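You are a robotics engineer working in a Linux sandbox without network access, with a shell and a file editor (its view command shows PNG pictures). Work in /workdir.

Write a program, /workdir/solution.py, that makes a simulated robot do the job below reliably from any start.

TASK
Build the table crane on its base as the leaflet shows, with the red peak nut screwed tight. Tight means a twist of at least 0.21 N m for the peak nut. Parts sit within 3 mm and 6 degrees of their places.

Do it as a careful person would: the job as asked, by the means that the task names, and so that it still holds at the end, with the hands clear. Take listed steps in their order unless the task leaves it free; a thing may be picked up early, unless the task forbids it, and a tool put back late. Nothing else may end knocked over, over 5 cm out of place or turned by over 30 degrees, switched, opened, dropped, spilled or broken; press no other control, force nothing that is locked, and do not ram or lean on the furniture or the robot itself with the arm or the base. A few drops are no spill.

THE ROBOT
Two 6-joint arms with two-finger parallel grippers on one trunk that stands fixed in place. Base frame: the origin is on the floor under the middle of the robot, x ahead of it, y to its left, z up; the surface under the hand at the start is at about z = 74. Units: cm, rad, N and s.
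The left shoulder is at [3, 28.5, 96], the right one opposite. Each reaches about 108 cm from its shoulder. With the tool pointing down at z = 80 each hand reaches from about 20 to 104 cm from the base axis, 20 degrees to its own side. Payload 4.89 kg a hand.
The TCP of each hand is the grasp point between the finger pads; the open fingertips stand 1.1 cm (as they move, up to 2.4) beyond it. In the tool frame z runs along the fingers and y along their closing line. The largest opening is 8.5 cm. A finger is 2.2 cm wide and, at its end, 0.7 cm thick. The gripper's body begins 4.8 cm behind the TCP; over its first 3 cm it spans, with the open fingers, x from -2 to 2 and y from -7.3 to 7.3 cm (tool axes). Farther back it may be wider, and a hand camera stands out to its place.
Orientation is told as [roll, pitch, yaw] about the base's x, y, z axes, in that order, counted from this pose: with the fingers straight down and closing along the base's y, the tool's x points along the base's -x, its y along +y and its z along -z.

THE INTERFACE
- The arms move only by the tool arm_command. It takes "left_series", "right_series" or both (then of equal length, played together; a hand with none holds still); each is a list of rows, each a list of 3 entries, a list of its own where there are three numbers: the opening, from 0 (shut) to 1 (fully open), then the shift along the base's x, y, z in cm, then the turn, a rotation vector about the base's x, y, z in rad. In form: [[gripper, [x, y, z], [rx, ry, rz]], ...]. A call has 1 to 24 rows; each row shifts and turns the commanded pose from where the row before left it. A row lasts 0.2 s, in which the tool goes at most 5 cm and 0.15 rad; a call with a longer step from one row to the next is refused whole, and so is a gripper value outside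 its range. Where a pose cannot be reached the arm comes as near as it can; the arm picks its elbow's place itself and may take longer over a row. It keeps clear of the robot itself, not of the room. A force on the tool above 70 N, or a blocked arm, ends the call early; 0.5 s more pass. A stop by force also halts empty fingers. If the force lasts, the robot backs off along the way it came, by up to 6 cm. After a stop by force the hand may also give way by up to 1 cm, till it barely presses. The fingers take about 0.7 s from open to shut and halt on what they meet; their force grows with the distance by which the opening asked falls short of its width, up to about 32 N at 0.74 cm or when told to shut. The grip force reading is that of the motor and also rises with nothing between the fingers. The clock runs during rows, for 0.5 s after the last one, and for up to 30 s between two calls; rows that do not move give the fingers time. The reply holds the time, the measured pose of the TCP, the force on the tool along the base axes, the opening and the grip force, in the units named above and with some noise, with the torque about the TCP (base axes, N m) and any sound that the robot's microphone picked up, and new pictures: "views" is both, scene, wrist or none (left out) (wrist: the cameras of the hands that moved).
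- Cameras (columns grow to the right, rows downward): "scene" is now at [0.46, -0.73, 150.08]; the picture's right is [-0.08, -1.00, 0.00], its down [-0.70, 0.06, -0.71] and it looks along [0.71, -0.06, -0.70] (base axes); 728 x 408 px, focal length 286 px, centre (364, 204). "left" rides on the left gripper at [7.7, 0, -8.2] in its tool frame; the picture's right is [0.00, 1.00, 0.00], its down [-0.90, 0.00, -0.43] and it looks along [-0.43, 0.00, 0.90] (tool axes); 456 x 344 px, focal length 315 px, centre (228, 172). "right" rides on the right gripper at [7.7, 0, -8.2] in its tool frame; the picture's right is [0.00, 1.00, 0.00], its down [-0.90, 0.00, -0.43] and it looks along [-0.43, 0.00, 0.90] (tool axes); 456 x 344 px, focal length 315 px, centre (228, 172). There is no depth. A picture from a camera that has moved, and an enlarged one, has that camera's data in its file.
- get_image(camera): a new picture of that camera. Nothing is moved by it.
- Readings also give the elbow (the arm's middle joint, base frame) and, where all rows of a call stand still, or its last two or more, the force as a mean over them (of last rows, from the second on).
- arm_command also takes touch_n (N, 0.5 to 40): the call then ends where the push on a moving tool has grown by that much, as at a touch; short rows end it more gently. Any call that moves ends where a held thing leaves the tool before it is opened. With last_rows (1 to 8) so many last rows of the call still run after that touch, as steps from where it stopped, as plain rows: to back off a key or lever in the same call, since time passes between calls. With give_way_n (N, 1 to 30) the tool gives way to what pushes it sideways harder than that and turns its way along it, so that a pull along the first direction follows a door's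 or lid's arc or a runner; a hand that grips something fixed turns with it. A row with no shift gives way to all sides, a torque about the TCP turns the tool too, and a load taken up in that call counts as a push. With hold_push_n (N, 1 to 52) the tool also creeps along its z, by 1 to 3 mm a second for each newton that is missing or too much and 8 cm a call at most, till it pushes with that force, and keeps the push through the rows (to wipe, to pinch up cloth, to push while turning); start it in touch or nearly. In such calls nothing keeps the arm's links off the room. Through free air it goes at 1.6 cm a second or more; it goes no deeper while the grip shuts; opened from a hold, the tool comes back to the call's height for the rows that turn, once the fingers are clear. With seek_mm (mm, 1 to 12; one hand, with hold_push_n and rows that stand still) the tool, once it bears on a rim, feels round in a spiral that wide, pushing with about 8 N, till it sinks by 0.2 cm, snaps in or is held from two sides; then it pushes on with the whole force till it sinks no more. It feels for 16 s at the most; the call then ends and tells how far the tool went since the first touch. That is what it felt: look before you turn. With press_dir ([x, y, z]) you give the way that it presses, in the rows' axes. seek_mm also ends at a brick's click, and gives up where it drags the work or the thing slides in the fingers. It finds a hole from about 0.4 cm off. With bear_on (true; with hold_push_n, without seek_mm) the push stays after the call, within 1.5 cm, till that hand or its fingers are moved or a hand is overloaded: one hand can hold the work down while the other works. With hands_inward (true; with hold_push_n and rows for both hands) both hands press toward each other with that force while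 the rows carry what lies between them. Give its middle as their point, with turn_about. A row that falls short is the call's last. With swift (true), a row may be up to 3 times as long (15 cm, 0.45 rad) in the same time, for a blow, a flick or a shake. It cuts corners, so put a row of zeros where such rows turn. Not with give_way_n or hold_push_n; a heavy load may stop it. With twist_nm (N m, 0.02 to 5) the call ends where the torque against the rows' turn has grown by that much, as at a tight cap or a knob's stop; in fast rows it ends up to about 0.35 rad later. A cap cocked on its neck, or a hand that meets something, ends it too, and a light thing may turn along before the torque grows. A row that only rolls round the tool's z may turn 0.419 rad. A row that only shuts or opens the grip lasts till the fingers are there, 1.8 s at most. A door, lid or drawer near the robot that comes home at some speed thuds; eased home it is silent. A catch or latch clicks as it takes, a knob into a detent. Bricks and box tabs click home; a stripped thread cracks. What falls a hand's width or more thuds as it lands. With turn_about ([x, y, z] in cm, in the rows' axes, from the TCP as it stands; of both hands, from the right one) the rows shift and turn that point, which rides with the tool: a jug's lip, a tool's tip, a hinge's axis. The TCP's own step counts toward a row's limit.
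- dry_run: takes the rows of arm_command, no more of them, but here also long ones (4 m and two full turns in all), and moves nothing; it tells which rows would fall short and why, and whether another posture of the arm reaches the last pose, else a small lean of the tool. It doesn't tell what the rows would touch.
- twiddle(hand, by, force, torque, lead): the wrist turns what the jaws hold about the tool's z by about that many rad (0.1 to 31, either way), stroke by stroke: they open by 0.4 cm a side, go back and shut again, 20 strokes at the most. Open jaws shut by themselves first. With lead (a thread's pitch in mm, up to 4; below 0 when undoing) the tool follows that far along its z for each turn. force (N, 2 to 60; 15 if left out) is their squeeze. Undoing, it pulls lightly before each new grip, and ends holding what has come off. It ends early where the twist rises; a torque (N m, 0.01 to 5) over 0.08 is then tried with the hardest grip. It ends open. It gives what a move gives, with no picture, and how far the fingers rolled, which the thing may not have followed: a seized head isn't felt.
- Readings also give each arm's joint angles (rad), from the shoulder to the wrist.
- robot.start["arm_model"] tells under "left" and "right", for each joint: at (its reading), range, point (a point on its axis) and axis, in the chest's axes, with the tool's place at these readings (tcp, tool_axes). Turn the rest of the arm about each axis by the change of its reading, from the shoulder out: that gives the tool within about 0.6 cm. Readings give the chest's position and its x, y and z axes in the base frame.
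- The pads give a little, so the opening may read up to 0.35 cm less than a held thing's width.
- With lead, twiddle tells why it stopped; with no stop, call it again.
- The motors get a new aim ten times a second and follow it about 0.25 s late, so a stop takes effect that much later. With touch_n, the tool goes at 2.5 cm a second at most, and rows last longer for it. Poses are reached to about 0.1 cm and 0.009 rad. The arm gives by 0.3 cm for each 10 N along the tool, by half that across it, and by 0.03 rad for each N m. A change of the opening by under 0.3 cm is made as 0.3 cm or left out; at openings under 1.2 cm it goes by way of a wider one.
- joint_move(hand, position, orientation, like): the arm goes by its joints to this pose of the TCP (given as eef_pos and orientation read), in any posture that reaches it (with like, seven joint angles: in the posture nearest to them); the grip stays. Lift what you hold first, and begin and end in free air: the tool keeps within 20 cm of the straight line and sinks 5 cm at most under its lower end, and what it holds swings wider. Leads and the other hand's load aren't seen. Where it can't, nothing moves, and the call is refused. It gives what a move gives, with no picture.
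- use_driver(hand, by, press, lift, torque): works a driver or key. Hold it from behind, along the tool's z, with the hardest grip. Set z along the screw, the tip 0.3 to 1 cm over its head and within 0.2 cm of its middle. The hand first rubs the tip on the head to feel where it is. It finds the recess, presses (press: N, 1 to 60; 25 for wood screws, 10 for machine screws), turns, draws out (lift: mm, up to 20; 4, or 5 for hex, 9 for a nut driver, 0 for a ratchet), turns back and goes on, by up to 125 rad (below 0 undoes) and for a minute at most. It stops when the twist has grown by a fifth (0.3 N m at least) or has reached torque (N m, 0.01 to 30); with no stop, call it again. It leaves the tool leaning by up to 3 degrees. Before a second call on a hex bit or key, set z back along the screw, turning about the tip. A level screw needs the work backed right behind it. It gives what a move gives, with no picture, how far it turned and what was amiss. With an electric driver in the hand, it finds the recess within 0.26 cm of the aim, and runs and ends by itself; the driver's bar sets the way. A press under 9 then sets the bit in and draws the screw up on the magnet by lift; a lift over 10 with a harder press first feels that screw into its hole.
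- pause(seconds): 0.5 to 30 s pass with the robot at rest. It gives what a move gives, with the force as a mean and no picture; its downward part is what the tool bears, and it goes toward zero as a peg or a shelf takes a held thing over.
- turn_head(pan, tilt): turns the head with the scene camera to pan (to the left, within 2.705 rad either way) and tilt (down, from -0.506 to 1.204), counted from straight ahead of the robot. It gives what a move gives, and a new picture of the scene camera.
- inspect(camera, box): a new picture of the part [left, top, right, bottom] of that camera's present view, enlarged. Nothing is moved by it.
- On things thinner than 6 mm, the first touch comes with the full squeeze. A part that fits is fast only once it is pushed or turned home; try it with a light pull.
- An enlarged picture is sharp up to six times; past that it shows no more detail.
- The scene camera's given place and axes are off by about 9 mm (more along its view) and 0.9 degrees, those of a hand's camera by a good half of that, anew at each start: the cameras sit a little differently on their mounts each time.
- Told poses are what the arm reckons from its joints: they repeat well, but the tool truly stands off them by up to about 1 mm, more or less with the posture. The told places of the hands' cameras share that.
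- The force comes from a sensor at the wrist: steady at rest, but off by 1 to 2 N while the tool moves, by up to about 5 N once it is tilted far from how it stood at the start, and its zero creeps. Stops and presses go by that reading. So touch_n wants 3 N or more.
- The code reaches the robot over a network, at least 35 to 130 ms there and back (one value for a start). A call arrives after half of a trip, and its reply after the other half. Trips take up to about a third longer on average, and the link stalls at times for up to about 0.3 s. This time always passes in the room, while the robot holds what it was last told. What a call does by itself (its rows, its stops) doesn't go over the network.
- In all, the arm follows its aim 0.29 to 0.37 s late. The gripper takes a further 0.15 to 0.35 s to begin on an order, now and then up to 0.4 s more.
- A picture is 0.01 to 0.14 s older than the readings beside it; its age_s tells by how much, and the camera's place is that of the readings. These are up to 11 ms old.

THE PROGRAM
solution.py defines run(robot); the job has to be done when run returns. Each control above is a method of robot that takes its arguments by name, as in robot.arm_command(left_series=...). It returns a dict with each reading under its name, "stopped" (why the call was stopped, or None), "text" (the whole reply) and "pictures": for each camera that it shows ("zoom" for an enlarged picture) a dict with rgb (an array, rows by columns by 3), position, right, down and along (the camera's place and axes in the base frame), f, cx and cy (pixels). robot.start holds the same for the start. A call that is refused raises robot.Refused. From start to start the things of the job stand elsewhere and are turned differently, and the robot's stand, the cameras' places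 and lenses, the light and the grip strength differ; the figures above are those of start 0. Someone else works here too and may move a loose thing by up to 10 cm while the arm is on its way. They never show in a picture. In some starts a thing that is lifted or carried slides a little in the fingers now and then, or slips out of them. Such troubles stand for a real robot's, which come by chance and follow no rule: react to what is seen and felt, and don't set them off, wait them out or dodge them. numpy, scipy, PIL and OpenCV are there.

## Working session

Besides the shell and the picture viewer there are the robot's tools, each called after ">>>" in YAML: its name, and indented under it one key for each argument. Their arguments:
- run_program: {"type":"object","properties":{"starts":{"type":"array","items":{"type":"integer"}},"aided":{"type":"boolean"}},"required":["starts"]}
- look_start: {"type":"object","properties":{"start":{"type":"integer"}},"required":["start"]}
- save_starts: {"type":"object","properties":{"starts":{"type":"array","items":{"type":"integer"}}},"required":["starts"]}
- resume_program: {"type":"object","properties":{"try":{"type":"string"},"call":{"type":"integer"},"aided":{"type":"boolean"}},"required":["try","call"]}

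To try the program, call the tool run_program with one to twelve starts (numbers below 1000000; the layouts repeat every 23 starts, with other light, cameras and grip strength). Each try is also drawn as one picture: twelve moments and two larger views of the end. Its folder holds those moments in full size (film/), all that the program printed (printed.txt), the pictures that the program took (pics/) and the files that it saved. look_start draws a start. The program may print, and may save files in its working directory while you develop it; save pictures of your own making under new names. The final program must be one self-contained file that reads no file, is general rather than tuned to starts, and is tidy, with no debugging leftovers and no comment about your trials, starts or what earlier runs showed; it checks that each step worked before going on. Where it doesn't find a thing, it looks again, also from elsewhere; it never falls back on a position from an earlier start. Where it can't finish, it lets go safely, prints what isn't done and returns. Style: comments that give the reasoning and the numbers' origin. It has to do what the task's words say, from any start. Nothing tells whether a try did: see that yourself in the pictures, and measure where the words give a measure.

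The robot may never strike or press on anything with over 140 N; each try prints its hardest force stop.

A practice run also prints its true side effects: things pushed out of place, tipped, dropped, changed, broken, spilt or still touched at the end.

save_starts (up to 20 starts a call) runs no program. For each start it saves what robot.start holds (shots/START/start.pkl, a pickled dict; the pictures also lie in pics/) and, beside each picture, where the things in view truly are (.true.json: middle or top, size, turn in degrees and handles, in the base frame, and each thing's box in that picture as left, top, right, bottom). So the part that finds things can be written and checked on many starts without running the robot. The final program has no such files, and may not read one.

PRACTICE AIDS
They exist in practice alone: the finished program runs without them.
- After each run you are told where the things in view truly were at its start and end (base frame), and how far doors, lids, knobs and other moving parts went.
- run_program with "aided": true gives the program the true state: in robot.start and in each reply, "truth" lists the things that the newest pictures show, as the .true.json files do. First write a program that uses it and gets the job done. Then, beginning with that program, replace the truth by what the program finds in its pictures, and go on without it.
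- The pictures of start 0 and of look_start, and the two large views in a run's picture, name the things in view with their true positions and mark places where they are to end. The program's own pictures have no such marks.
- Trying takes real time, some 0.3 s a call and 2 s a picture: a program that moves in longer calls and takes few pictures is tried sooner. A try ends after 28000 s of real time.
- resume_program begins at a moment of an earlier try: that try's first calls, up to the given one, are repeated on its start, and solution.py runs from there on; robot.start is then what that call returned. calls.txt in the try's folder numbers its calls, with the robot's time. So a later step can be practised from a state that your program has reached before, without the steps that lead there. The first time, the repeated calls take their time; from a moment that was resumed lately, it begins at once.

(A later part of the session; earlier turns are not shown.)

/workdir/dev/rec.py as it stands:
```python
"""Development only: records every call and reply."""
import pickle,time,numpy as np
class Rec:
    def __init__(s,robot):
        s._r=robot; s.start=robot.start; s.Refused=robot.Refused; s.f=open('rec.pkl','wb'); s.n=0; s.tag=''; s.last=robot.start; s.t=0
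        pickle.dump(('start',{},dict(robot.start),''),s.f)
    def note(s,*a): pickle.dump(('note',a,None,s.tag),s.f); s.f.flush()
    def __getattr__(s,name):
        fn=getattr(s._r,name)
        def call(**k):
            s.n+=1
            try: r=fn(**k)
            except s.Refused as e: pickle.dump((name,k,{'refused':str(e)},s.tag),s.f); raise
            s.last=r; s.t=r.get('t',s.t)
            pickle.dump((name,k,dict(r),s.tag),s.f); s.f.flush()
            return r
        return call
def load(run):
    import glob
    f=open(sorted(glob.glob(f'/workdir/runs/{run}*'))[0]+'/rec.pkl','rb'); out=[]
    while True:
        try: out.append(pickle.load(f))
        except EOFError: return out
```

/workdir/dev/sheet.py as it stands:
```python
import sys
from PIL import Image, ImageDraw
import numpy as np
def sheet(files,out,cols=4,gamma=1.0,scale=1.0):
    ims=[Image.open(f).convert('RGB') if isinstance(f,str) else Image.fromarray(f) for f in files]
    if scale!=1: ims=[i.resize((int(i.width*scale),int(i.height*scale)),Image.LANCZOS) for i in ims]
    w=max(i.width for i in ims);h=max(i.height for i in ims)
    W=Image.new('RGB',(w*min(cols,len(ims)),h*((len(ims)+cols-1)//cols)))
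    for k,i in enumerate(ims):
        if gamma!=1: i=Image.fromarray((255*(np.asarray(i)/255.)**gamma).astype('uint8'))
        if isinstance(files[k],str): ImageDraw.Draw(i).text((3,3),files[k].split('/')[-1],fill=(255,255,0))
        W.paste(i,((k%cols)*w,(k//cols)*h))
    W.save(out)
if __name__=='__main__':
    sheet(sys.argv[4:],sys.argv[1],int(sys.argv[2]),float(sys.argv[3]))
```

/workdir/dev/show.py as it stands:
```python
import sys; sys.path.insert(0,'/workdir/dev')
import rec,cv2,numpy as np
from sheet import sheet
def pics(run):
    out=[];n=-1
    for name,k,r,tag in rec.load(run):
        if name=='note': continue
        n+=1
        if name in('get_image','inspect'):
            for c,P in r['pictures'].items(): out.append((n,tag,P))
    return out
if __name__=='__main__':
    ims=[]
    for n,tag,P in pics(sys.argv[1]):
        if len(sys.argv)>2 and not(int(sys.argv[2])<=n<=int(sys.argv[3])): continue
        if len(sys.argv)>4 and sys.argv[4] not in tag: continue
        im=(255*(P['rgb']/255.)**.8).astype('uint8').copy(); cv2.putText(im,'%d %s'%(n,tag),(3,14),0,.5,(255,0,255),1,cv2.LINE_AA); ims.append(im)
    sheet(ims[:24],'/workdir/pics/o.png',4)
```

View /workdir/runs/014_start2/film.png

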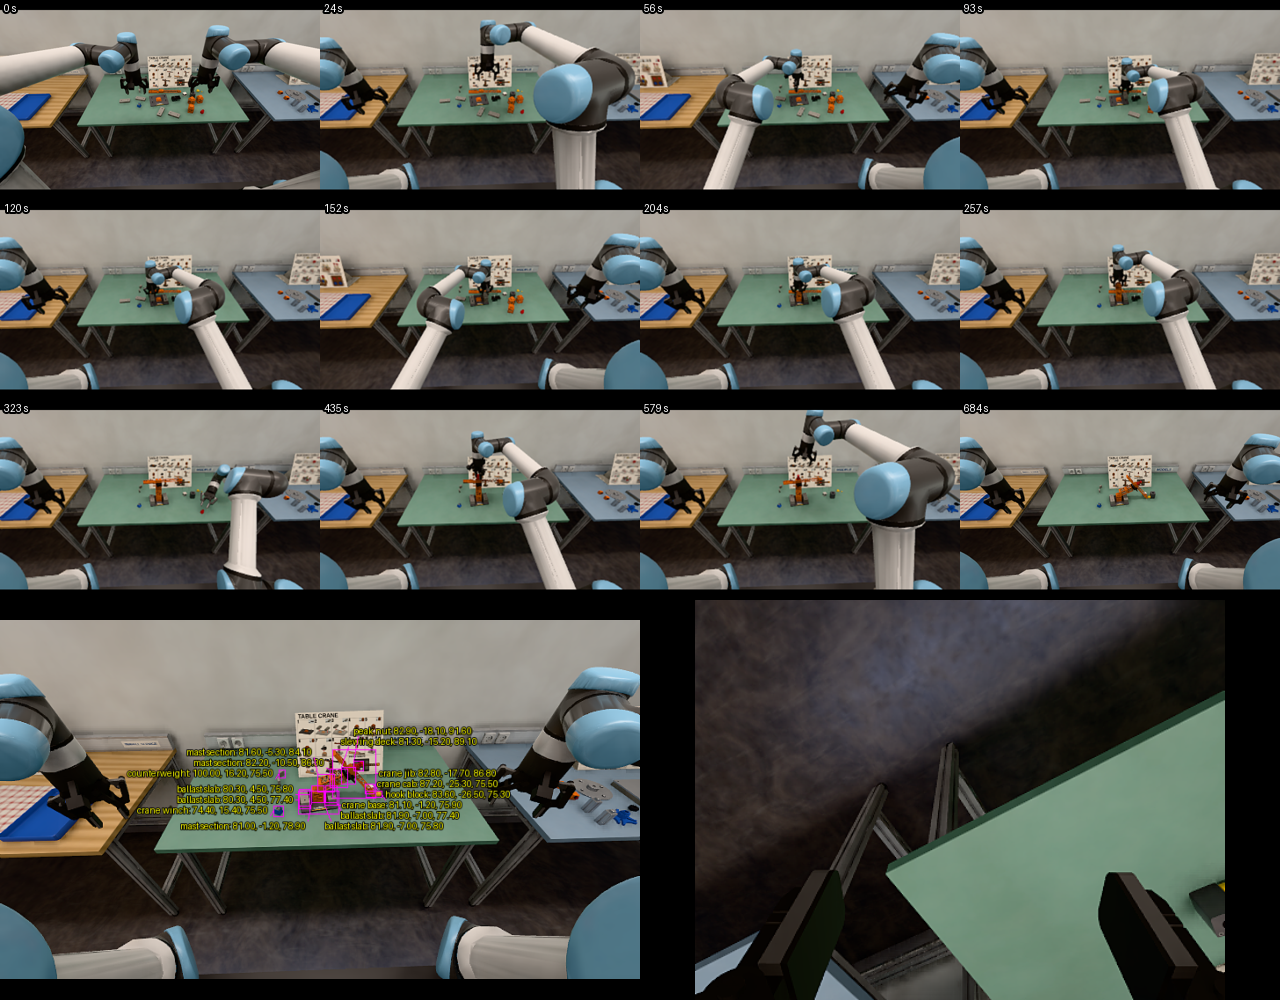

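```bash
cd /workdir/runs; tail -n +88 014_start2/notes.txt | cut -c1-190
```

```text
114   228  809 above [0.00 -0.02 1.91]
115   233  836 push None [0.03 -0.01 -0.04] [2.10 1.00 7.50]
118   236  852 built mast 0.92 0.30 [-0.04 0.01 -0.01] [0.36 0.16 0.11]
118   236  852 seated mast 0.85 1.00 [0.02 0.00 -0.02] [-1.02 -0.05 -0.32]
118   236  852 move right mast True 0.00 0.00 0.97
120   240  863 refit mast 0.91 [0.12 0.02]
121   243  871 at pick None [0.09 -0.00 0.01]
122   245  878 gap 4.37 4.40
124   248  892 in hand mast 0.87 [0.06 0.00 0.02] [0.04 -0.03 0.35] 4.37
124   248  893 built mast 0.71 0.51 [0.02 -0.01 0.01] [0.18 -0.14 -0.01]
126   250  901 in hand mast 0.89 [-0.00 -0.00 0.00] [0.25 -0.04 0.16] 4.37
126   250  901 built mast 0.77 0.86 [-0.01 0.00 -0.01] [0.10 0.05 -0.15]
127   252  907 above [0.03 0.01 1.90]
128   256  932 push None [0.10 0.04 -0.02] [-0.10 0.00 7.90]
131   259  949 built mast 0.90 0.25 [0.07 -0.02 0.01] [-0.32 0.08 -3.42]
131   259  949 seated mast 0.86 1.00 [-0.09 -0.02 -0.01] [-0.81 -0.13 3.48]
131   259  949 move right deck True 0.07 0.00 0.52
133   264  964 refit deck 0.65 [0.05 0.01]
134   268  975 at pick None [-0.07 0.00 0.06]
135   270  981 gap 5.37 5.36
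137   275 1005 in hand deck 0.73 [0.01 -0.01 0.08] [-0.26 -0.15 -0.12] 5.37
137   275 1005 built mast 0.79 0.37 [-0.06 0.06 -0.00] [0.12 0.30 0.17]
139   277 1013 in hand deck 0.74 [-0.00 0.00 0.00] [0.09 0.02 -0.05] 5.37
139   277 1013 built mast 0.79 0.37 [0.00 0.01 -0.00] [-0.06 -0.03 -0.03]
140   278 1020 above [-0.01 -0.04 1.94]
141   283 1049 push None [0.04 -0.03 -0.07] [1.20 0.30 8.40]
144   286 1065 built mast 0.00 0.00 [-0.00 0.00 0.00] [-0.06 -0.27 0.00]
144   286 1065 seated deck 0.76 1.00 [0.04 0.04 -0.07] [-0.31 0.21 -0.21]
144   286 1065 move right jib True 0.77 30.00 29.61
146   292 1083 refit jib 0.89 [0.02 0.01]
147   295 1093 at pick None [-0.01 0.05 0.00]
148   296 1098 gap 3.00 3.00
150   300 1115 in hand jib 0.86 [0.01 -0.02 -0.00] [-0.26 0.36 0.16] 3.00
150   300 1115 built deck 0.61 0.67 [-0.01 -0.06 -0.01] [0.14 -0.18 0.05]
152   302 1123 in hand jib 0.86 [-0.00 -0.01 -0.01] [-0.23 0.13 0.16] 3.00
152   302 1123 built deck 0.63 1.30 [-0.03 0.00 0.00] [0.16 -0.04 0.01]
153   303 1130 above [-0.02 -0.04 3.91]
155   311 1169 push None [-0.02 -0.01 0.01] [-1.00 0.60 5.40]
158   314 1185 built deck 0.83 0.75 [-0.05 -0.01 -0.02] [-0.33 0.03 0.34]
158   314 1185 seated jib 0.84 0.64 [0.13 -0.00 0.12] [-0.14 0.63 -0.39]
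158   314 1188 move right nut False 1.79 40.00 60.51
161   323 1209 refit nut 0.82 [0.07 0.02]
162   327 1217 at pick None [0.01 -0.00 -0.00]
163   328 1221 gap 2.81 2.78
165   332 1239 in hand nut 0.78 [-0.04 0.02 0.09] [0.17 1.04 -0.10] 2.81
166   336 1255 down stopped in row 14 (right hand): the force on the [-0.01 0.01 0.02]
169   340 1266 refit nut 0.75 [0.11 0.06]
169   340 1268 move right nut True 0.16 0.00 0.49
171   343 1282 refit nut 0.81 [0.03 0.04]
172   346 1290 at pick None [0.04 0.01 -0.01]
173   348 1295 gap 2.77 2.78
175   352 1316 in hand nut 0.76 [-0.02 -0.01 -0.00] [-0.40 0.31 -0.15] 2.77
175   352 1317 built jib 0.82 0.29 [-0.02 0.02 0.00] [0.33 -0.14 -0.47]
177   354 1324 in hand nut 0.76 [-0.01 0.00 0.01] [0.03 0.50 -0.06] 2.77
177   354 1324 built jib 0.81 0.54 [0.00 0.00 0.01] [0.16 -0.07 0.00]
178   356 1330 above [-0.05 -0.00 1.72]
179   359 1346 push stopped in row 11 (right hand): the force on the [-0.01 -0.01 0.60] [0.50 0.30 1.50]
183   393 1537 built nut 0.73 1.00 [-0.00 0.12 -0.12] [0.06 0.02 -2.95]
183   393 1537 twiddle None 9.01 0.46 [-0.02 0.02 -0.04] [-0.08 -0.14 3.01]
186   435 1767 built nut 0.72 1.00 [0.00 0.01 -0.02] [-0.02 0.10 -0.21]
186   435 1767 twiddle None 9.01 0.26 [-0.01 -0.05 -0.03] [-0.02 -0.02 2.79]
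189   477 2013 built nut 0.74 1.00 [-0.02 0.01 0.01] [0.05 0.16 3.43]
189   477 2013 twiddle None 9.01 0.09 [-0.07 0.07 -0.02] [-0.04 0.01 2.78]
192   520 2260 built nut 0.72 1.00 [-0.00 -0.00 -0.08] [-0.08 0.16 -2.62]
192   520 2260 twiddle None 9.01 -0.08 [0.07 0.11 -0.03] [-0.02 0.02 2.76]
195   537 2366 built nut 0.75 1.00 [-0.02 -0.06 -0.10] [0.11 0.02 1.44]
195   537 2366 twiddle the twist at the wrist rose to the torque asked  1.40 -0.10 [-0.05 0.14 -0.01] [0.04 0.04 2.77]
200   545 2391 built base 0.75 0.60 [-0.04 -0.02 0.00] [0.00 0.00 0.05]
200   545 2391 built slab 0.94 2.00 [0.01 -0.02 0.01] [-0.01 -0.10 -0.12]
200   545 2391 built slab 0.87 1.24 [0.01 -0.03 0.00] [-0.11 0.11 0.06]
200   545 2391 built mast 0.98 0.43 [0.03 -0.03 -0.00] [-0.17 -0.03 -0.40]
200   545 2391 built mast 0.87 0.40 [0.02 -0.05 -0.00] [0.25 0.02 -0.15]
200   545 2391 built mast 0.84 0.13 [0.11 -0.09 0.00] [-0.14 -0.25 -2.99]
200   545 2391 built deck 0.69 0.92 [-0.02 0.24 0.02] [0.01 0.22 -1.88]
200   545 2391 built jib 0.78 1.87 [-0.08 0.04 -0.11] [-0.68 -0.65 -0.39]
200   545 2391 built nut 0.78 2.00 [0.04 -0.11 -0.06] [0.06 0.13 0.23]
200   545 2391 twist -3.77 [-0.01 0.09 20.12] [-0.23 -0.01 -3.77]
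202   549 2402 built jib 0.82 0.55 [-0.00 -0.03 -0.01] [0.24 -0.05 -0.76]
203   552 2410 at pick None [-0.07 -0.02 0.03]
205   555 2431 turned None
211   564 2461 built base 0.76 0.62 [-0.00 -0.00 0.00] [0.00 0.00 0.05]
211   564 2461 built slab 0.93 2.00 [0.01 -0.03 -0.00] [-0.13 0.02 0.04]
211   564 2461 built slab 0.88 1.25 [0.01 0.03 0.00] [0.02 -0.00 -0.07]
211   564 2461 built mast 0.97 0.43 [0.07 -0.01 0.00] [0.03 -0.04 0.06]
211   564 2461 built mast 0.89 0.42 [-0.06 -0.01 0.00] [-0.05 -0.00 -1.46]
211   564 2461 built mast 0.83 0.12 [0.07 0.03 -0.00] [-0.14 -0.23 1.81]
211   564 2461 built deck 0.68 0.96 [0.02 -0.06 -0.01] [0.02 -0.01 0.31]
211   564 2461 built jib 0.87 1.89 [-0.08 -0.07 -0.03] [0.60 0.27 0.77]
211   564 2461 built nut 0.77 2.00 [-0.01 0.16 0.03] [-0.08 0.09 -0.03]
211   564 2461 twist -1.09 [-0.09 -0.07 20.07] [0.62 0.14 -1.09]
213   567 2471 built jib 0.86 0.50 [-0.03 -0.03 0.01] [-0.37 -0.23 0.17]
214   570 2478 at pick None [0.08 -0.02 0.03]
216   573 2493 turned None
222   582 2524 built base 0.75 0.62 [0.02 0.02 -0.00] [0.00 -0.00 -0.10]
222   582 2524 built slab 0.94 2.00 [0.00 0.01 0.00] [0.08 -0.02 0.08]
222   582 2524 built slab 0.88 1.25 [-0.00 -0.03 0.00] [-0.01 0.00 0.02]
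222   582 2524 built mast 0.99 0.41 [-0.02 0.01 -0.00] [-0.00 0.01 -1.04]
222   582 2524 built mast 0.89 0.40 [-0.02 0.00 0.00] [-0.00 -0.05 2.88]
222   582 2524 built mast 0.89 0.13 [0.11 -0.17 0.00] [-0.11 -0.19 -0.99]
222   582 2524 built deck 0.68 0.95 [-0.00 0.03 0.00] [0.04 0.11 -1.10]
222   582 2524 built jib 0.84 1.89 [0.10 0.04 0.00] [0.09 0.18 -0.53]
222   582 2524 built nut 0.79 2.00 [-0.01 -0.04 0.00] [-0.01 0.04 -0.17]
222   582 2524 twist 0.39 [-0.07 -0.03 20.08] [0.36 0.17 0.39]
222   582 2525 move right hook True 1.33 50.00 30.99
224   586 2539 refit hook 0.86 [0.18 0.02]
225   590 2549 at pick None [-0.04 -0.06 0.02]
226   591 2554 gap 2.37 2.40
228   596 2572 in hand hook 0.87 [-0.10 -0.01 0.06] [-0.10 -1.14 0.05] 2.37
228   596 2572 built jib 0.90 0.46 [-0.06 -0.03 -0.01] [-0.75 -0.11 -0.49]
230   597 2578 in hand hook 0.84 [0.02 -0.02 -0.04] [-0.08 0.04 -0.01] 2.37
230   597 2578 built jib 0.90 0.84 [-0.03 -0.00 -0.01] [0.27 0.02 0.04]
231   598 2582 above [0.03 -0.03 5.70]
233   608 2627 push None [0.01 0.00 -0.24] [-0.30 0.70 0.10]
236   612 2656 built jib 0.48 0.52 [-0.28 0.20 -0.01] [-0.00 -0.20 -0.26]
236   612 2656 seated hook 0.02 0.82 [0.08 -0.05 0.06] [-0.95 1.03 0.36]
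240   622 2682 built jib 0.30 1.16 [-0.03 0.21 -0.02] [-0.05 -0.21 -0.91]
240   622 2682 seated hook 0.01 2.10 [-0.05 -0.04 -0.22] [-1.29 4.00 0.46]
240   622 2682 !! Step 11: the hook is not to be seen in its place
    Step 11: the hook is not to be seen in its place.
249   643 2737 found hook 0.66 [83.54 -28.30 75.30] 88.91 2
249   643 2739 !! Step 11: no hand can take the hook to its place.
    Step 11: no hand can take the hook to its place.
257   660 2782 refit counterweight 0.00 [0.58 0.08]
257   660 2782 refit counterweight 0.00 [0.61 0.11]
257   660 2782 gone counterweight [93.69 16.91 75.46] 0.00 0.92
257   660 2786 found counterweight 0.66 [75.89 -2.39 75.84] 92.54 2
257   660 2787 !! Step 11: no hand can take the hook to its place.
    Step 11: no hand can take the hook to its place.
265   678 2832 !! Step 11: no hand can take the hook to its place.
    Step 11: no hand can take the hook to its place.
265   678 2832 !! Gave up: step 11 went wrong too often. Not built
    Gave up: step 11 went wrong too often. Not built in: hook, winch, cab, counterweight, counterweight. The nut is tight.
```

```bash
cd /workdir; ls -la runs/003_start0/*.png runs/002_start0/*.png; python dev/show.py 014_start2 222 249
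```

```text
-rw-r--r-- 1 agent agent 889341 Jan  1  1970 runs/002_start0/film.png
-rw-r--r-- 1 agent agent 458331 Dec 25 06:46 runs/002_start0/leaf.png
-rw-r--r-- 1 agent agent 441941 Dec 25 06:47 runs/003_start0/all.png
-rw-r--r-- 1 agent agent 889827 Jan  1  1970 runs/003_start0/film.png
-rw-r--r-- 1 agent agent 218812 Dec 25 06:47 runs/003_start0/l1.png
-rw-r--r-- 1 agent agent 458331 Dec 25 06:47 runs/003_start0/leaf.png
-rw-r--r-- 1 agent agent 429846 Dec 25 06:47 runs/003_start0/leaf1.png
-rw-r--r-- 1 agent agent 425557 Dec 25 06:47 runs/003_start0/leaf2.png
-rw-r--r-- 1 agent agent 430907 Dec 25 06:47 runs/003_start0/leaf3.png
-rw-r--r-- 1 agent agent 432319 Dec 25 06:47 runs/003_start0/leaf4.png
-rw-r--r-- 1 agent agent 393593 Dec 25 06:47 runs/003_start0/lt.png
-rw-r--r-- 1 agent agent 418938 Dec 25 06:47 runs/003_start0/mid.png
-rw-r--r-- 1 agent agent 200566 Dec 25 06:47 runs/003_start0/r1.png
-rw-r--r-- 1 agent agent 413307 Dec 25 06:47 runs/003_start0/rt.png
```

View /workdir/runs/003_start0/leaf.png

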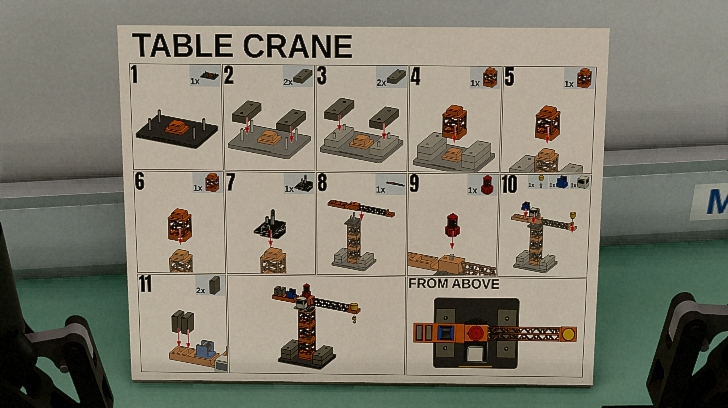

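View /workdir/pics/o.png

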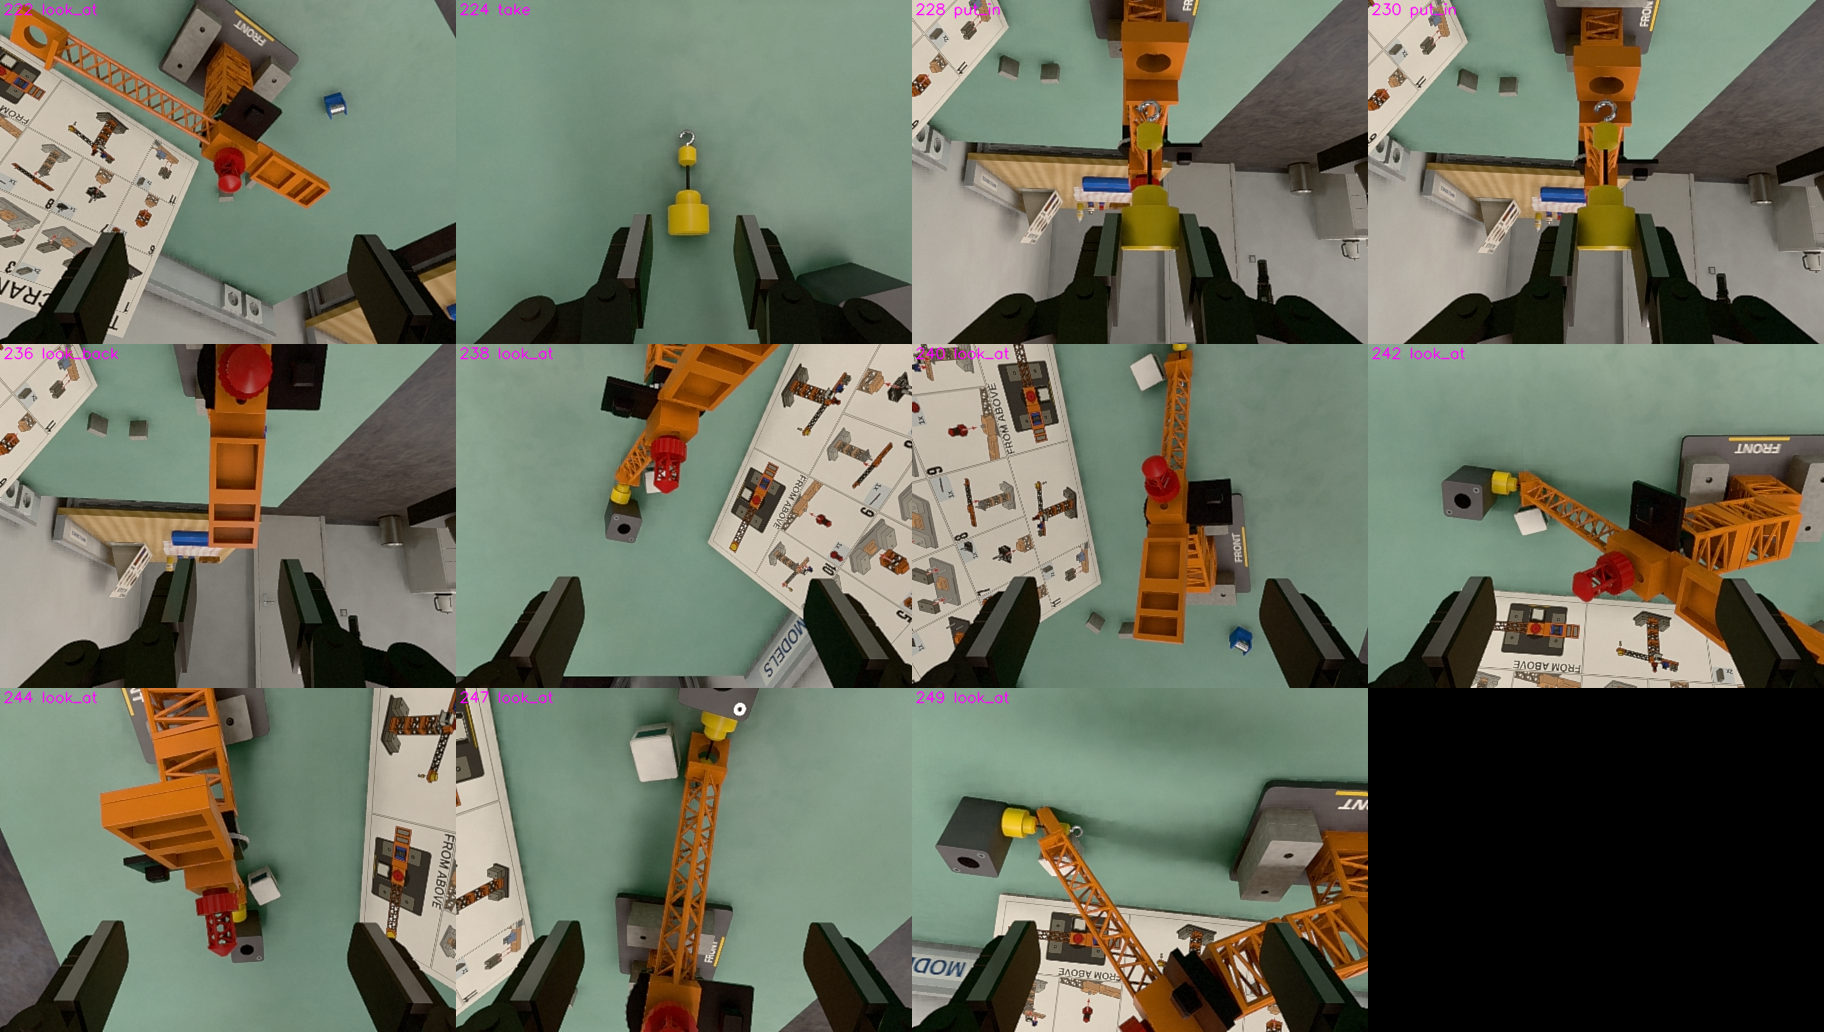

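```bash
cd /workdir; cat > dev/tt.py <<'EOF'
"""truth and replies of a recorded run: tt.py RUN from to [names]"""
import sys; sys.path.insert(0,'/workdir/dev')
import rec,numpy as np
L=[x for x in rec.load(sys.argv[1]) if x[0]!='note']
a,b=int(sys.argv[2]),int(sys.argv[3]); names=sys.argv[4].split(',') if len(sys.argv)>4 else []
for n in range(a,min(b+1,len(L))):
    name,k,r,tag=L[n]
    if name=='get_image':
        print(n,'IMG',tag,'; '.join('%s %s y%.0f t%.0f'%(t['name'].split()[-1],t['centre'],t['yaw'],t['tilt']) for t in r.get('truth',[]) if any(x in t['name'] for x in names)))
    else:
        s=k.get('hand') or ('left' if 'left_series' in k else 'right')
        ser=k.get(s+'_series')
        print(n,'%.0f'%r.get('t',0),name[:7],s[0],len(ser) if ser else '',np.sum([x[1] for x in ser],0).round(2) if ser else '', 'op%.2f'%(ser[0][0]*8.53) if ser else '',r.get(s+'_eef_pos'),r.get(s+'_orientation'),r.get(s+'_wrist_force'),r.get(s+'_finger_gap'),(r.get('stopped') or r.get('refused') or '')[:70],{a:b for a,b in k.items() if 'series' not in a}, r.get('sound',''), [l for l in r.get('text','').split('\n') if 'sound' in l or 'microph' in l])
EOF
python dev/tt.py 014_start2 226 240 jib,hook,deck,mast; python dev/tt.py 014_start19 254 264 jib,hook,deck; python dev/tt.py 014_start0 256 267 jib,hook,deck;  python dev/tt.py 014_start18 265 276 jib,hook,deck
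```

```text
226 591 arm_com r 1 [0. 0. 0.] op0.00 [92.39, -37.37, 76.82] [-0.002, 0.539, 1.352] [0.7, -0.9, 0.9] 2.37  {}  []
227 596 arm_com r 20 [-8.65 17.8  27.25] op0.00 [83.78, -19.61, 104.03] [0.005, -0.88, 1.712] [0.1, 1.2, -0.4] 2.37  {}  []
228 IMG put_in section [81.0, -1.2, 89.7] y8 t0; section [81.0, -1.2, 78.9] y-172 t0; section [81.0, -1.2, 84.3] y8 t0; deck [79.6, -1.4, 94.5] y-81 t0; jib [81.5, -4.7, 95.2] y-82 t0; block [83.6, -18.3, 100.0] y-160 t1
229 597 arm_com r 2 [-0.22 -0.04 -0.98] op0.00 [83.56, -19.61, 103.04] [-0.009, -0.85, 1.716] [-0.4, 1.3, 0.1] 2.37  {}  []
230 IMG put_in section [81.0, -1.2, 89.7] y8 t0; section [81.0, -1.2, 78.9] y-172 t0; section [81.0, -1.2, 84.3] y8 t0; deck [79.6, -1.4, 94.5] y-81 t0; jib [81.5, -4.7, 95.2] y-82 t0; block [83.4, -18.4, 99.0] y-160 t1
231 598 arm_com r 2 [-0.03  0.04 -0.  ] op0.00 [83.56, -19.6, 103.04] [-0.009, -0.85, 1.716] [-0.3, 1.3, 0.7] 2.37  {}  []
232 603 arm_com r 21 [-0.01  0.01 -3.07] op0.00 [83.57, -19.55, 100.0] [0.005, -0.852, 1.705] [-0.4, 0.9, -0.7] 2.37  {'touch_n': 3}  []
233 608 arm_com r 21 [-0.01  0.01 -2.92] op0.00 [83.54, -19.57, 97.1] [0.005, -0.852, 1.705] [-0.3, 0.7, 0.1] 2.37  {'touch_n': 3}  []
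234 610 arm_com r 1 [0. 0. 0.] op3.40 [83.54, -19.57, 97.11] [0.005, -0.852, 1.705] [-0.3, 1.1, 0.3] 3.44  {}  []
235 612 arm_com r 6 [0. 0. 6.] op3.40 [83.53, -19.58, 103.14] [0.005, -0.852, 1.705] [-0.4, 0.9, -0.7] 3.44  {}  []
236 IMG look_back section [82.2, -10.5, 86.3] y6 t64; section [81.0, -1.2, 78.9] y-172 t0; section [81.6, -5.3, 84.1] y8 t71; deck [81.3, -15.2, 89.1] y-83 t52; jib [82.8, -17.7, 86.8] y-85 t52; block [83.6, -26.5, 75.3] y-179 t90
237 617 arm_com r 24 [-2.91  1.44  3.72] op8.53 [80.6, -18.13, 106.87] [0.251, -0.094, -1.224] [0.8, -0.3, 0.5] 8.51  {}  []
238 IMG look_at section [82.2, -10.5, 86.3] y6 t64; section [81.0, -1.2, 78.9] y-172 t0; section [81.6, -5.3, 84.1] y8 t71; deck [81.3, -15.2, 89.1] y-83 t52; jib [82.8, -17.7, 86.8] y-85 t52; block [83.6, -26.5, 75.3] y-179 t90
239 622 arm_com r 22 [-0.74 -0.21 -0.22] op8.53 [79.9, -18.28, 106.67] [-0.262, -0.021, 1.494] [1.0, -0.3, 1.5] 8.51  {}  []
240 IMG look_at section [82.2, -10.5, 86.3] y6 t64; section [81.0, -1.2, 78.9] y-172 t0; section [81.6, -5.3, 84.1] y8 t71; deck [81.3, -15.2, 89.1] y-83 t52; jib [82.8, -17.7, 86.8] y-85 t52; block [83.6, -26.5, 75.3] y-179 t90
254 IMG put_in deck [76.9, -4.4, 94.5] y-91 t0; jib [78.1, -8.0, 95.2] y-92 t0; block [77.7, -21.7, 99.0] y-172 t0
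255 666 arm_com r 2 [-0.03 -0.02 -0.05] op0.00 [77.56, -22.78, 103.11] [-0.005, -0.518, 1.539] [0.1, -0.7, 0.0] 2.36  {}  []
256 671 arm_com r 21 [-0.02  0.05 -3.11] op0.00 [77.57, -22.74, 100.08] [-0.007, -0.519, 1.539] [-0.4, -1.2, 0.0] 2.36  {'touch_n': 3}  []
257 675 arm_com r 20 [-0.02  0.04 -2.81] op0.00 [77.58, -22.72, 97.31] [-0.005, -0.525, 1.539] [-0.3, -1.4, -0.3] 2.36  {'touch_n': 3}  []
258 676 arm_com r 1 [0. 0. 0.] op3.40 [77.58, -22.72, 97.32] [-0.005, -0.525, 1.539] [-0.3, -0.7, -0.3] 3.37  {}  []
259 678 arm_com r 6 [0. 0. 6.] op3.40 [77.54, -22.72, 103.4] [0.0, -0.525, 1.536] [-0.3, -1.2, -0.5] 3.37  {}  []
260 IMG look_back deck [75.8, -24.1, 79.3] y-90 t15; jib [77.1, -27.7, 79.0] y-91 t15; block [76.6, -42.3, 75.4] y168 t68
261 684 arm_com r 23 [-2.74  1.03  3.6 ] op8.53 [74.82, -21.7, 106.92] [0.246, -0.084, -1.257] [-0.3, 0.3, 0.2] 8.52  {}  []
262 IMG look_at deck [75.8, -24.1, 79.3] y-90 t15; jib [77.1, -27.7, 79.0] y-91 t15; block [76.6, -42.3, 75.4] y168 t68
263 689 arm_com r 22 [-0.77  0.17 -0.12] op8.53 [74.01, -21.5, 106.72] [-0.26, -0.033, 1.457] [-0.8, -0.2, 0.5] 8.52  {}  []
264 IMG look_at deck [75.8, -24.1, 79.3] y-90 t15; jib [77.1, -27.7, 79.0] y-91 t15; block [76.6, -42.3, 75.4] y168 t68
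256 685 arm_com l 2 [-0.34  0.07 -0.83] op0.00 [85.76, -15.79, 103.86] [0.009, -0.527, -0.564] [0.6, -0.1, 0.9] 2.35  {}  []
257 IMG put_in deck [71.0, -8.1, 94.5] y-32 t0; jib [74.8, -8.8, 95.2] y-32 t0; block [86.6, -16.2, 99.1] y69 t0
258 686 arm_com l 2 [-0.05  0.03  0.02] op0.00 [85.7, -15.73, 103.85] [-0.002, -0.524, -0.558] [0.6, 0.4, 0.3] 2.35  {}  []
259 691 arm_com l 21 [ 0.01 -0.02 -3.05] op0.00 [85.7, -15.75, 100.88] [0.0, -0.526, -0.559] [0.5, 0.8, 0.9] 2.35  {'touch_n': 3}  []
260 696 arm_com l 21 [ 0.01 -0.02 -2.9 ] op0.00 [85.72, -15.74, 97.95] [0.005, -0.532, -0.562] [0.4, 0.3, 1.0] 2.35  {'touch_n': 3}  []
261 697 arm_com l 1 [0. 0. 0.] op3.40 [85.72, -15.74, 97.92] [0.006, -0.531, -0.562] [0.5, 0.7, 0.9] 3.44  {}  []
262 699 arm_com l 6 [0. 0. 6.] op3.40 [85.67, -15.76, 103.89] [0.005, -0.533, -0.562] [0.5, 0.4, 0.0] 3.44  {}  []
263 IMG look_back deck [86.0, -17.3, 80.1] y-36 t17; jib [89.7, -18.3, 79.7] y-36 t17; block [100.5, -27.1, 75.5] y6 t65
264 703 arm_com l 12 [-3.45  3.68  1.59] op8.53 [82.28, -12.03, 105.51] [0.463, -0.255, -1.883] [0.0, -0.2, 0.7] 8.52  {}  []
265 IMG look_at deck [86.0, -17.3, 80.1] y-36 t17; jib [89.7, -18.3, 79.7] y-36 t17; block [100.5, -27.1, 75.5] y6 t65
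266 708 arm_com l 22 [ 0.07 -0.03  0.02] op8.53 [82.19, -12.01, 105.49] [-0.524, 0.045, 0.859] [-0.1, 0.1, 0.8] 8.52  {}  []
267 IMG look_at deck [86.0, -17.3, 80.1] y-36 t17; jib [89.7, -18.3, 79.7] y-36 t17; block [100.5, -27.1, 75.5] y6 t65
265 701 arm_com r 2 [ 0.03  0.2  -0.84] op0.00 [81.38, -29.26, 103.4] [0.005, -0.532, -1.496] [-1.6, -0.2, -0.4] 2.35  {}  []
266 IMG put_in deck [78.8, -13.0, 94.5] y-85 t0; jib [80.4, -16.5, 95.2] y-86 t0; block [81.5, -30.3, 99.1] y39 t0
267 703 arm_com r 2 [ 0.04 -0.04  0.01] op0.00 [81.39, -29.28, 103.41] [-0.005, -0.531, -1.49] [-2.2, -1.1, 0.3] 2.35  {}  []
268 708 arm_com r 21 [ 0.01 -0.01 -3.07] op0.00 [81.46, -29.29, 100.37] [-0.005, -0.531, -1.49] [-2.3, -1.5, -0.2] 2.35  {'touch_n': 3}  []
269 713 arm_com r 21 [ 0.01 -0.01 -2.92] op0.00 [81.45, -29.3, 97.51] [0.003, -0.533, -1.494] [-2.0, -0.8, -0.1] 2.35  {'touch_n': 3}  []
270 714 arm_com r 1 [0. 0. 0.] op3.40 [81.46, -29.3, 97.49] [0.003, -0.525, -1.494] [-1.1, -1.5, 0.9] 3.43  {}  []
271 716 arm_com r 6 [0. 0. 6.] op3.40 [81.45, -29.3, 103.47] [0.003, -0.529, -1.494] [-1.5, -1.0, -1.4] 3.43  {}  []
272 IMG look_back deck [80.0, -27.9, 90.4] y-86 t59; jib [81.5, -30.2, 87.7] y-87 t59; block [81.8, -36.0, 75.2] y17 t71
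273 718 arm_com r 7 [-3.18 -0.91  3.84] op8.53 [78.24, -30.22, 107.34] [0.262, -0.047, -1.382] [-1.5, 0.1, -0.9] 8.53  {}  []
274 IMG look_at deck [79.9, -27.9, 90.2] y-86 t57; jib [81.4, -30.3, 87.5] y-86 t57; block [81.8, -36.4, 75.3] y17 t69
275 724 arm_com r 22 [-0.07 -0.3  -0.05] op8.53 [78.28, -30.61, 107.33] [-0.264, -0.065, 1.332] [-2.2, -0.4, -1.3] 8.53  {}  []
276 IMG look_at deck [79.9, -27.9, 90.2] y-86 t57; jib [81.4, -30.3, 87.5] y-86 t57; block [81.8, -36.4, 75.3] y17 t69
```

```bash
cd /workdir; sed -n 18,75p runs/014_start1/notes.txt | cut -c1-170; python dev/tt.py 014_start1 36 60 slab,base | cut -c1-260; python dev/show.py 014_start1 36 64
```

```text
 35    66  237 found counterweight 0.69 [88.72 6.11 75.47] 0.73 0
 35    66  238 found stand 0.82 [84.54 -36.91 76.61] 0.24 0
 35    66  239 move right slab True 0.38 0.00 0.92
 38    85  283 refit slab 0.72 [0.15 0.01]
 39    88  293 at pick None [0.01 -0.06 -0.03]
 40    90  297 gap 3.60 3.60
 41    93  307 !! Step 1: the slab has left the fingers.
    Step 1: the slab has left the fingers.
 45    99  329 found slab 0.82 [77.23 -15.05 75.65] 12.39 2
 45    99  330 move right slab True 0.38 0.00 1.33
 47   108  354 refit slab 0.92 [0.18 0.02]
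 48   111  363 at pick None [0.02 0.06 0.02]
 49   113  371 gap 3.60 3.60
 51   118  391 in hand slab 0.97 [0.09 0.04 0.03] [0.31 -0.37 0.29] 3.60
 51   118  391 built base 0.80 0.61 [-0.02 0.02 -0.01] [-0.05 -0.06 -0.02]
 53   119  397 in hand slab 0.97 [-0.00 0.01 0.00] [0.25 0.02 -0.01] 3.60
 53   119  397 built base 0.79 1.20 [-0.01 -0.01 0.02] [-0.06 -0.02 -0.00]
 54   121  401 above [-0.03 -0.03 3.48]
 56   126  426 push stopped in row 7 (right hand): the force on the  [0.02 0.00 1.44] [0.10 -0.80 -0.60]
 59   129  437 in hand slab 0.97 [-0.08 0.00 -0.03] [0.11 2.27 -0.01] 3.60
 59   129  437 built base 0.80 0.62 [-0.01 0.02 -0.00] [0.02 0.05 -0.05]
 61   130  443 in hand slab 0.97 [-0.00 0.00 -0.00] [0.04 0.03 0.01] 3.60
 61   130  443 built base 0.79 1.23 [-0.00 0.00 -0.02] [0.02 0.01 0.00]
 62   132  448 above [0.02 -0.02 3.48]
 64   137  473 push stopped in row 6 (right hand): the force on the  [0.05 -0.00 1.57] [0.40 -0.80 1.50]
 67   140  483 in hand slab 0.97 [-0.02 0.01 -0.00] [0.21 0.42 -0.01] 3.60
 67   140  483 built base 0.78 0.64 [0.02 0.02 -0.00] [0.04 -0.06 0.08]
 69   141  489 in hand slab 0.97 [0.00 0.00 -0.00] [0.13 0.03 -0.00] 3.60
 69   141  489 built base 0.79 1.26 [-0.01 -0.01 0.01] [0.02 0.01 -0.03]
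 70   143  494 above [0.02 -0.08 3.44]
 71   145  502 push stopped in row 11 (right hand): the force on the [0.03 -0.08 2.80] [0.40 0.10 0.50]
 74   148  516 in hand slab 0.97 [-0.00 -0.00 0.00] [-0.08 0.04 0.01] 3.60
 74   148  516 built base 0.79 0.66 [0.02 0.01 -0.01] [-0.05 -0.01 0.02]
 76   149  522 in hand slab 0.97 [0.00 0.00 -0.00] [0.09 0.03 -0.01] 3.60
 76   149  522 built base 0.80 1.27 [-0.01 -0.00 -0.00] [0.08 -0.00 -0.02]
 77   150  527 above [0.02 0.01 3.49]
 79   156  550 push stopped in row 8 (right hand): the force on the  [0.11 0.02 1.41] [1.30 -0.10 -0.40]
 82   159  563 in hand slab 0.97 [-0.11 -0.01 -0.06] [-0.46 3.30 0.05] 3.60
 82   159  563 built base 0.79 0.66 [-0.01 -0.05 0.01] [-0.08 0.05 -0.00]
 84   161  572 in hand slab 0.97 [-0.00 0.00 0.00] [0.03 0.02 -0.01] 3.60
 84   161  572 built base 0.83 1.26 [0.01 0.01 0.01] [-0.10 -0.01 0.08]
 85   162  577 above [0.04 -0.02 3.53]
 86   165  588 push stopped in row 12 (right hand): the force on the [0.00 -0.05 2.68] [-0.20 -2.10 -0.20]
 89   168  601 in hand slab 0.97 [-0.00 -0.00 0.00] [0.06 -0.01 0.03] 3.60
 89   168  602 built base 0.86 0.65 [0.01 0.03 -0.02] [0.23 -0.01 -0.22]
 91   169  609 in hand slab 0.97 [0.00 -0.00 -0.01] [-0.21 0.03 -0.01] 3.60
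 91   169  609 built base 0.86 1.26 [-0.01 -0.00 0.01] [0.03 -0.02 0.02]
 92   170  613 above [-0.05 0.03 3.55]
 94   176  636 push stopped in row 6 (right hand): the force on the  [-0.04 0.12 1.57] [0.30 0.10 1.00]
 95   177  643 !! Step 1: the slab does not go in.
    Step 1: the slab does not go in.
 97   181  656 in hand slab 0.96 [-0.03 0.00 0.01] [0.36 0.56 -0.06] 3.60
 98   184  669 down stopped in row 14 (right hand): the force on the [0.02 -0.04 0.00]
101   188  679 refit slab 0.96 [0.06 0.00]
105   194  699 move right slab True 0.71 20.00 20.02
107   200  719 refit slab 0.90 [0.06 0.04]
108   204  729 at pick None [-0.07 -0.04 0.01]
109   206  737 gap 3.60 3.60
36 82 arm_com l 18 [-39.41  52.6   19.46] op8.53 [41.96, 47.96, 108.03] [-0.002, -0.002, 0.541] [-0.1, 0.0, -0.8] 8.53  {}  []
37 85 arm_com r 13 [ 25.27  28.02 -25.25] op4.60 [67.25, -19.92, 82.83] [-0.002, 0.018, -0.223] [-0.6, -0.6, 0.7] 4.6  {}  []
38 IMG take base [82.5, -6.6, 75.9] y-79 t0; slab [73.8, 12.8, 74.8] y-109 t0; slab [64.0, 34.2, 74.8] y-38 t0; slab [67.2, -19.8, 74.8] y77 t0; slab [63.9, 21.6, 74.8] y157 t0
39 88 arm_com r 6 [ 0.15  0.03 -6.02] op4.60 [67.41, -19.95, 76.78] [0.002, 0.007, -0.232] [-0.1, 0.2, 0.4] 4.6  {'touch_n': 5}  []
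40 90 arm_com r 1 [0. 0. 0.] op0.00 [67.44, -19.94, 76.83] [0.002, 0.002, -0.232] [-0.3, -0.7, 1.0] 3.6  {}  []
41 93 arm_com r 12 [16.14  7.65  5.47] op0.00 [83.29, -12.4, 82.2] [0.0, 0.007, 0.178] [-0.5, -0.2, 0.3] 0.0 stopped in row 11 (right hand): the held thing left the tool; the comm {}  []
42 95 arm_com r 7 [-5.27 -2.11 17.94] op8.53 [78.01, -14.52, 100.15] [0.002, -0.002, 0.201] [-0.2, -0.5, -0.2] 8.53  {}  []
43 IMG look_at base [82.5, -6.6, 75.9] y-79 t0; slab [73.8, 12.8, 74.8] y-109 t0; slab [64.0, 34.2, 74.8] y-38 t0; slab [77.2, -15.1, 75.8] y92 t12; slab [63.9, 21.6, 74.8] y157 t0
44 99 arm_com r 16 [ 4.4   7.71 -0.01] op8.53 [82.43, -6.82, 100.17] [-0.005, 0.0, -1.592] [-0.1, 0.0, -0.2] 8.53  {}  []
45 IMG look_at base [82.5, -6.6, 75.9] y-79 t0; slab [73.8, 12.8, 74.8] y-109 t0; slab [64.0, 34.2, 74.8] y-38 t0; slab [77.2, -15.1, 75.8] y92 t12; slab [63.9, 21.6, 74.8] y157 t0
46 108 arm_com r 23 [-18.39  28.34 -17.33] op4.60 [63.98, 21.49, 82.8] [0.023, 0.007, 1.175] [-0.2, -0.2, 0.1] 4.65  {}  []
47 IMG take base [82.5, -6.6, 75.9] y-79 t0; slab [73.8, 12.8, 74.8] y-109 t0; slab [64.0, 34.2, 74.8] y-38 t0; slab [77.2, -15.1, 75.8] y92 t12; slab [63.9, 21.6, 74.8] y157 t0
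48 111 arm_com r 6 [-0.11  0.15 -6.  ] op4.60 [63.89, 21.7, 76.82] [0.016, 0.003, 1.164] [0.4, -0.6, 0.9] 4.6  {'touch_n': 5}  []
49 113 arm_com r 1 [0. 0. 0.] op0.00 [63.89, 21.67, 76.84] [0.016, 0.003, 1.166] [0.4, -0.3, 1.0] 3.6  {}  []
50 118 arm_com r 19 [ 19.69 -33.96   5.46] op0.00 [83.56, -12.22, 82.22] [-0.007, -0.002, 0.183] [0.7, -0.5, -0.4] 3.6  {}  []
51 IMG put_in base [82.5, -6.6, 75.9] y-79 t0; slab [73.8, 12.8, 74.8] y-109 t0; slab [64.0, 34.2, 74.8] y-38 t0; slab [77.2, -15.1, 75.8] y92 t12; slab [83.5, -12.3, 80.2] y101 t1
52 119 arm_com r 2 [ 0.14 -0.06 -0.89] op0.00 [83.66, -12.31, 81.38] [0.012, 0.004, 0.183] [-0.2, 0.1, -0.5] 3.6  {}  []
53 IMG put_in base [82.5, -6.6, 75.9] y-79 t0; slab [73.8, 12.8, 74.8] y-109 t0; slab [64.0, 34.2, 74.8] y-38 t0; slab [77.2, -15.1, 75.8] y92 t12; slab [83.6, -12.3, 79.3] y101 t0
54 121 arm_com r 2 [ 0.03  0.03 -0.03] op0.00 [83.66, -12.31, 81.33] [0.004, 0.005, 0.192] [-0.3, -0.5, -0.7] 3.6  {}  []
55 124 arm_com r 15 [ 0.02  0.02 -2.17] op0.00 [83.68, -12.27, 79.42] [0.012, 0.007, 0.192] [-0.6, -0.6, 3.7] 3.6  {'touch_n': 12}  []
56 126 arm_com r 14 [ 0.01  0.01 -1.87] op0.00 [83.71, -12.28, 79.29] [0.011, 0.01, 0.19] [0.1, -0.8, -0.6] 3.6 stopped in row 7 (right hand): the force on the tool changed by as muc {'touch_n': 12}  []
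57 128 arm_com r 5 [-0.02 -0.    2.06] op0.00 [83.74, -12.26, 81.36] [0.009, 0.002, 0.19] [-0.4, -0.2, -1.3] 3.6  {}  []
58 129 arm_com r 2 [-0.05 -0.02  0.99] op0.00 [83.61, -12.28, 82.33] [0.009, 0.002, 0.19] [0.3, -0.5, -1.0] 3.6  {}  []
59 IMG put_in base [82.5, -6.6, 75.9] y-79 t0; slab [73.8, 12.8, 74.8] y-109 t0; slab [64.0, 34.2, 74.8] y-38 t0; slab [77.2, -15.1, 75.8] y92 t12; slab [83.5, -12.3, 80.3] y101 t2
60 130 arm_com r 2 [ 0.02 -0.01 -1.02] op0.00 [83.65, -12.31, 81.34] [0.012, -0.031, 0.181] [-0.1, -0.9, -0.4] 3.6  {}  []
```

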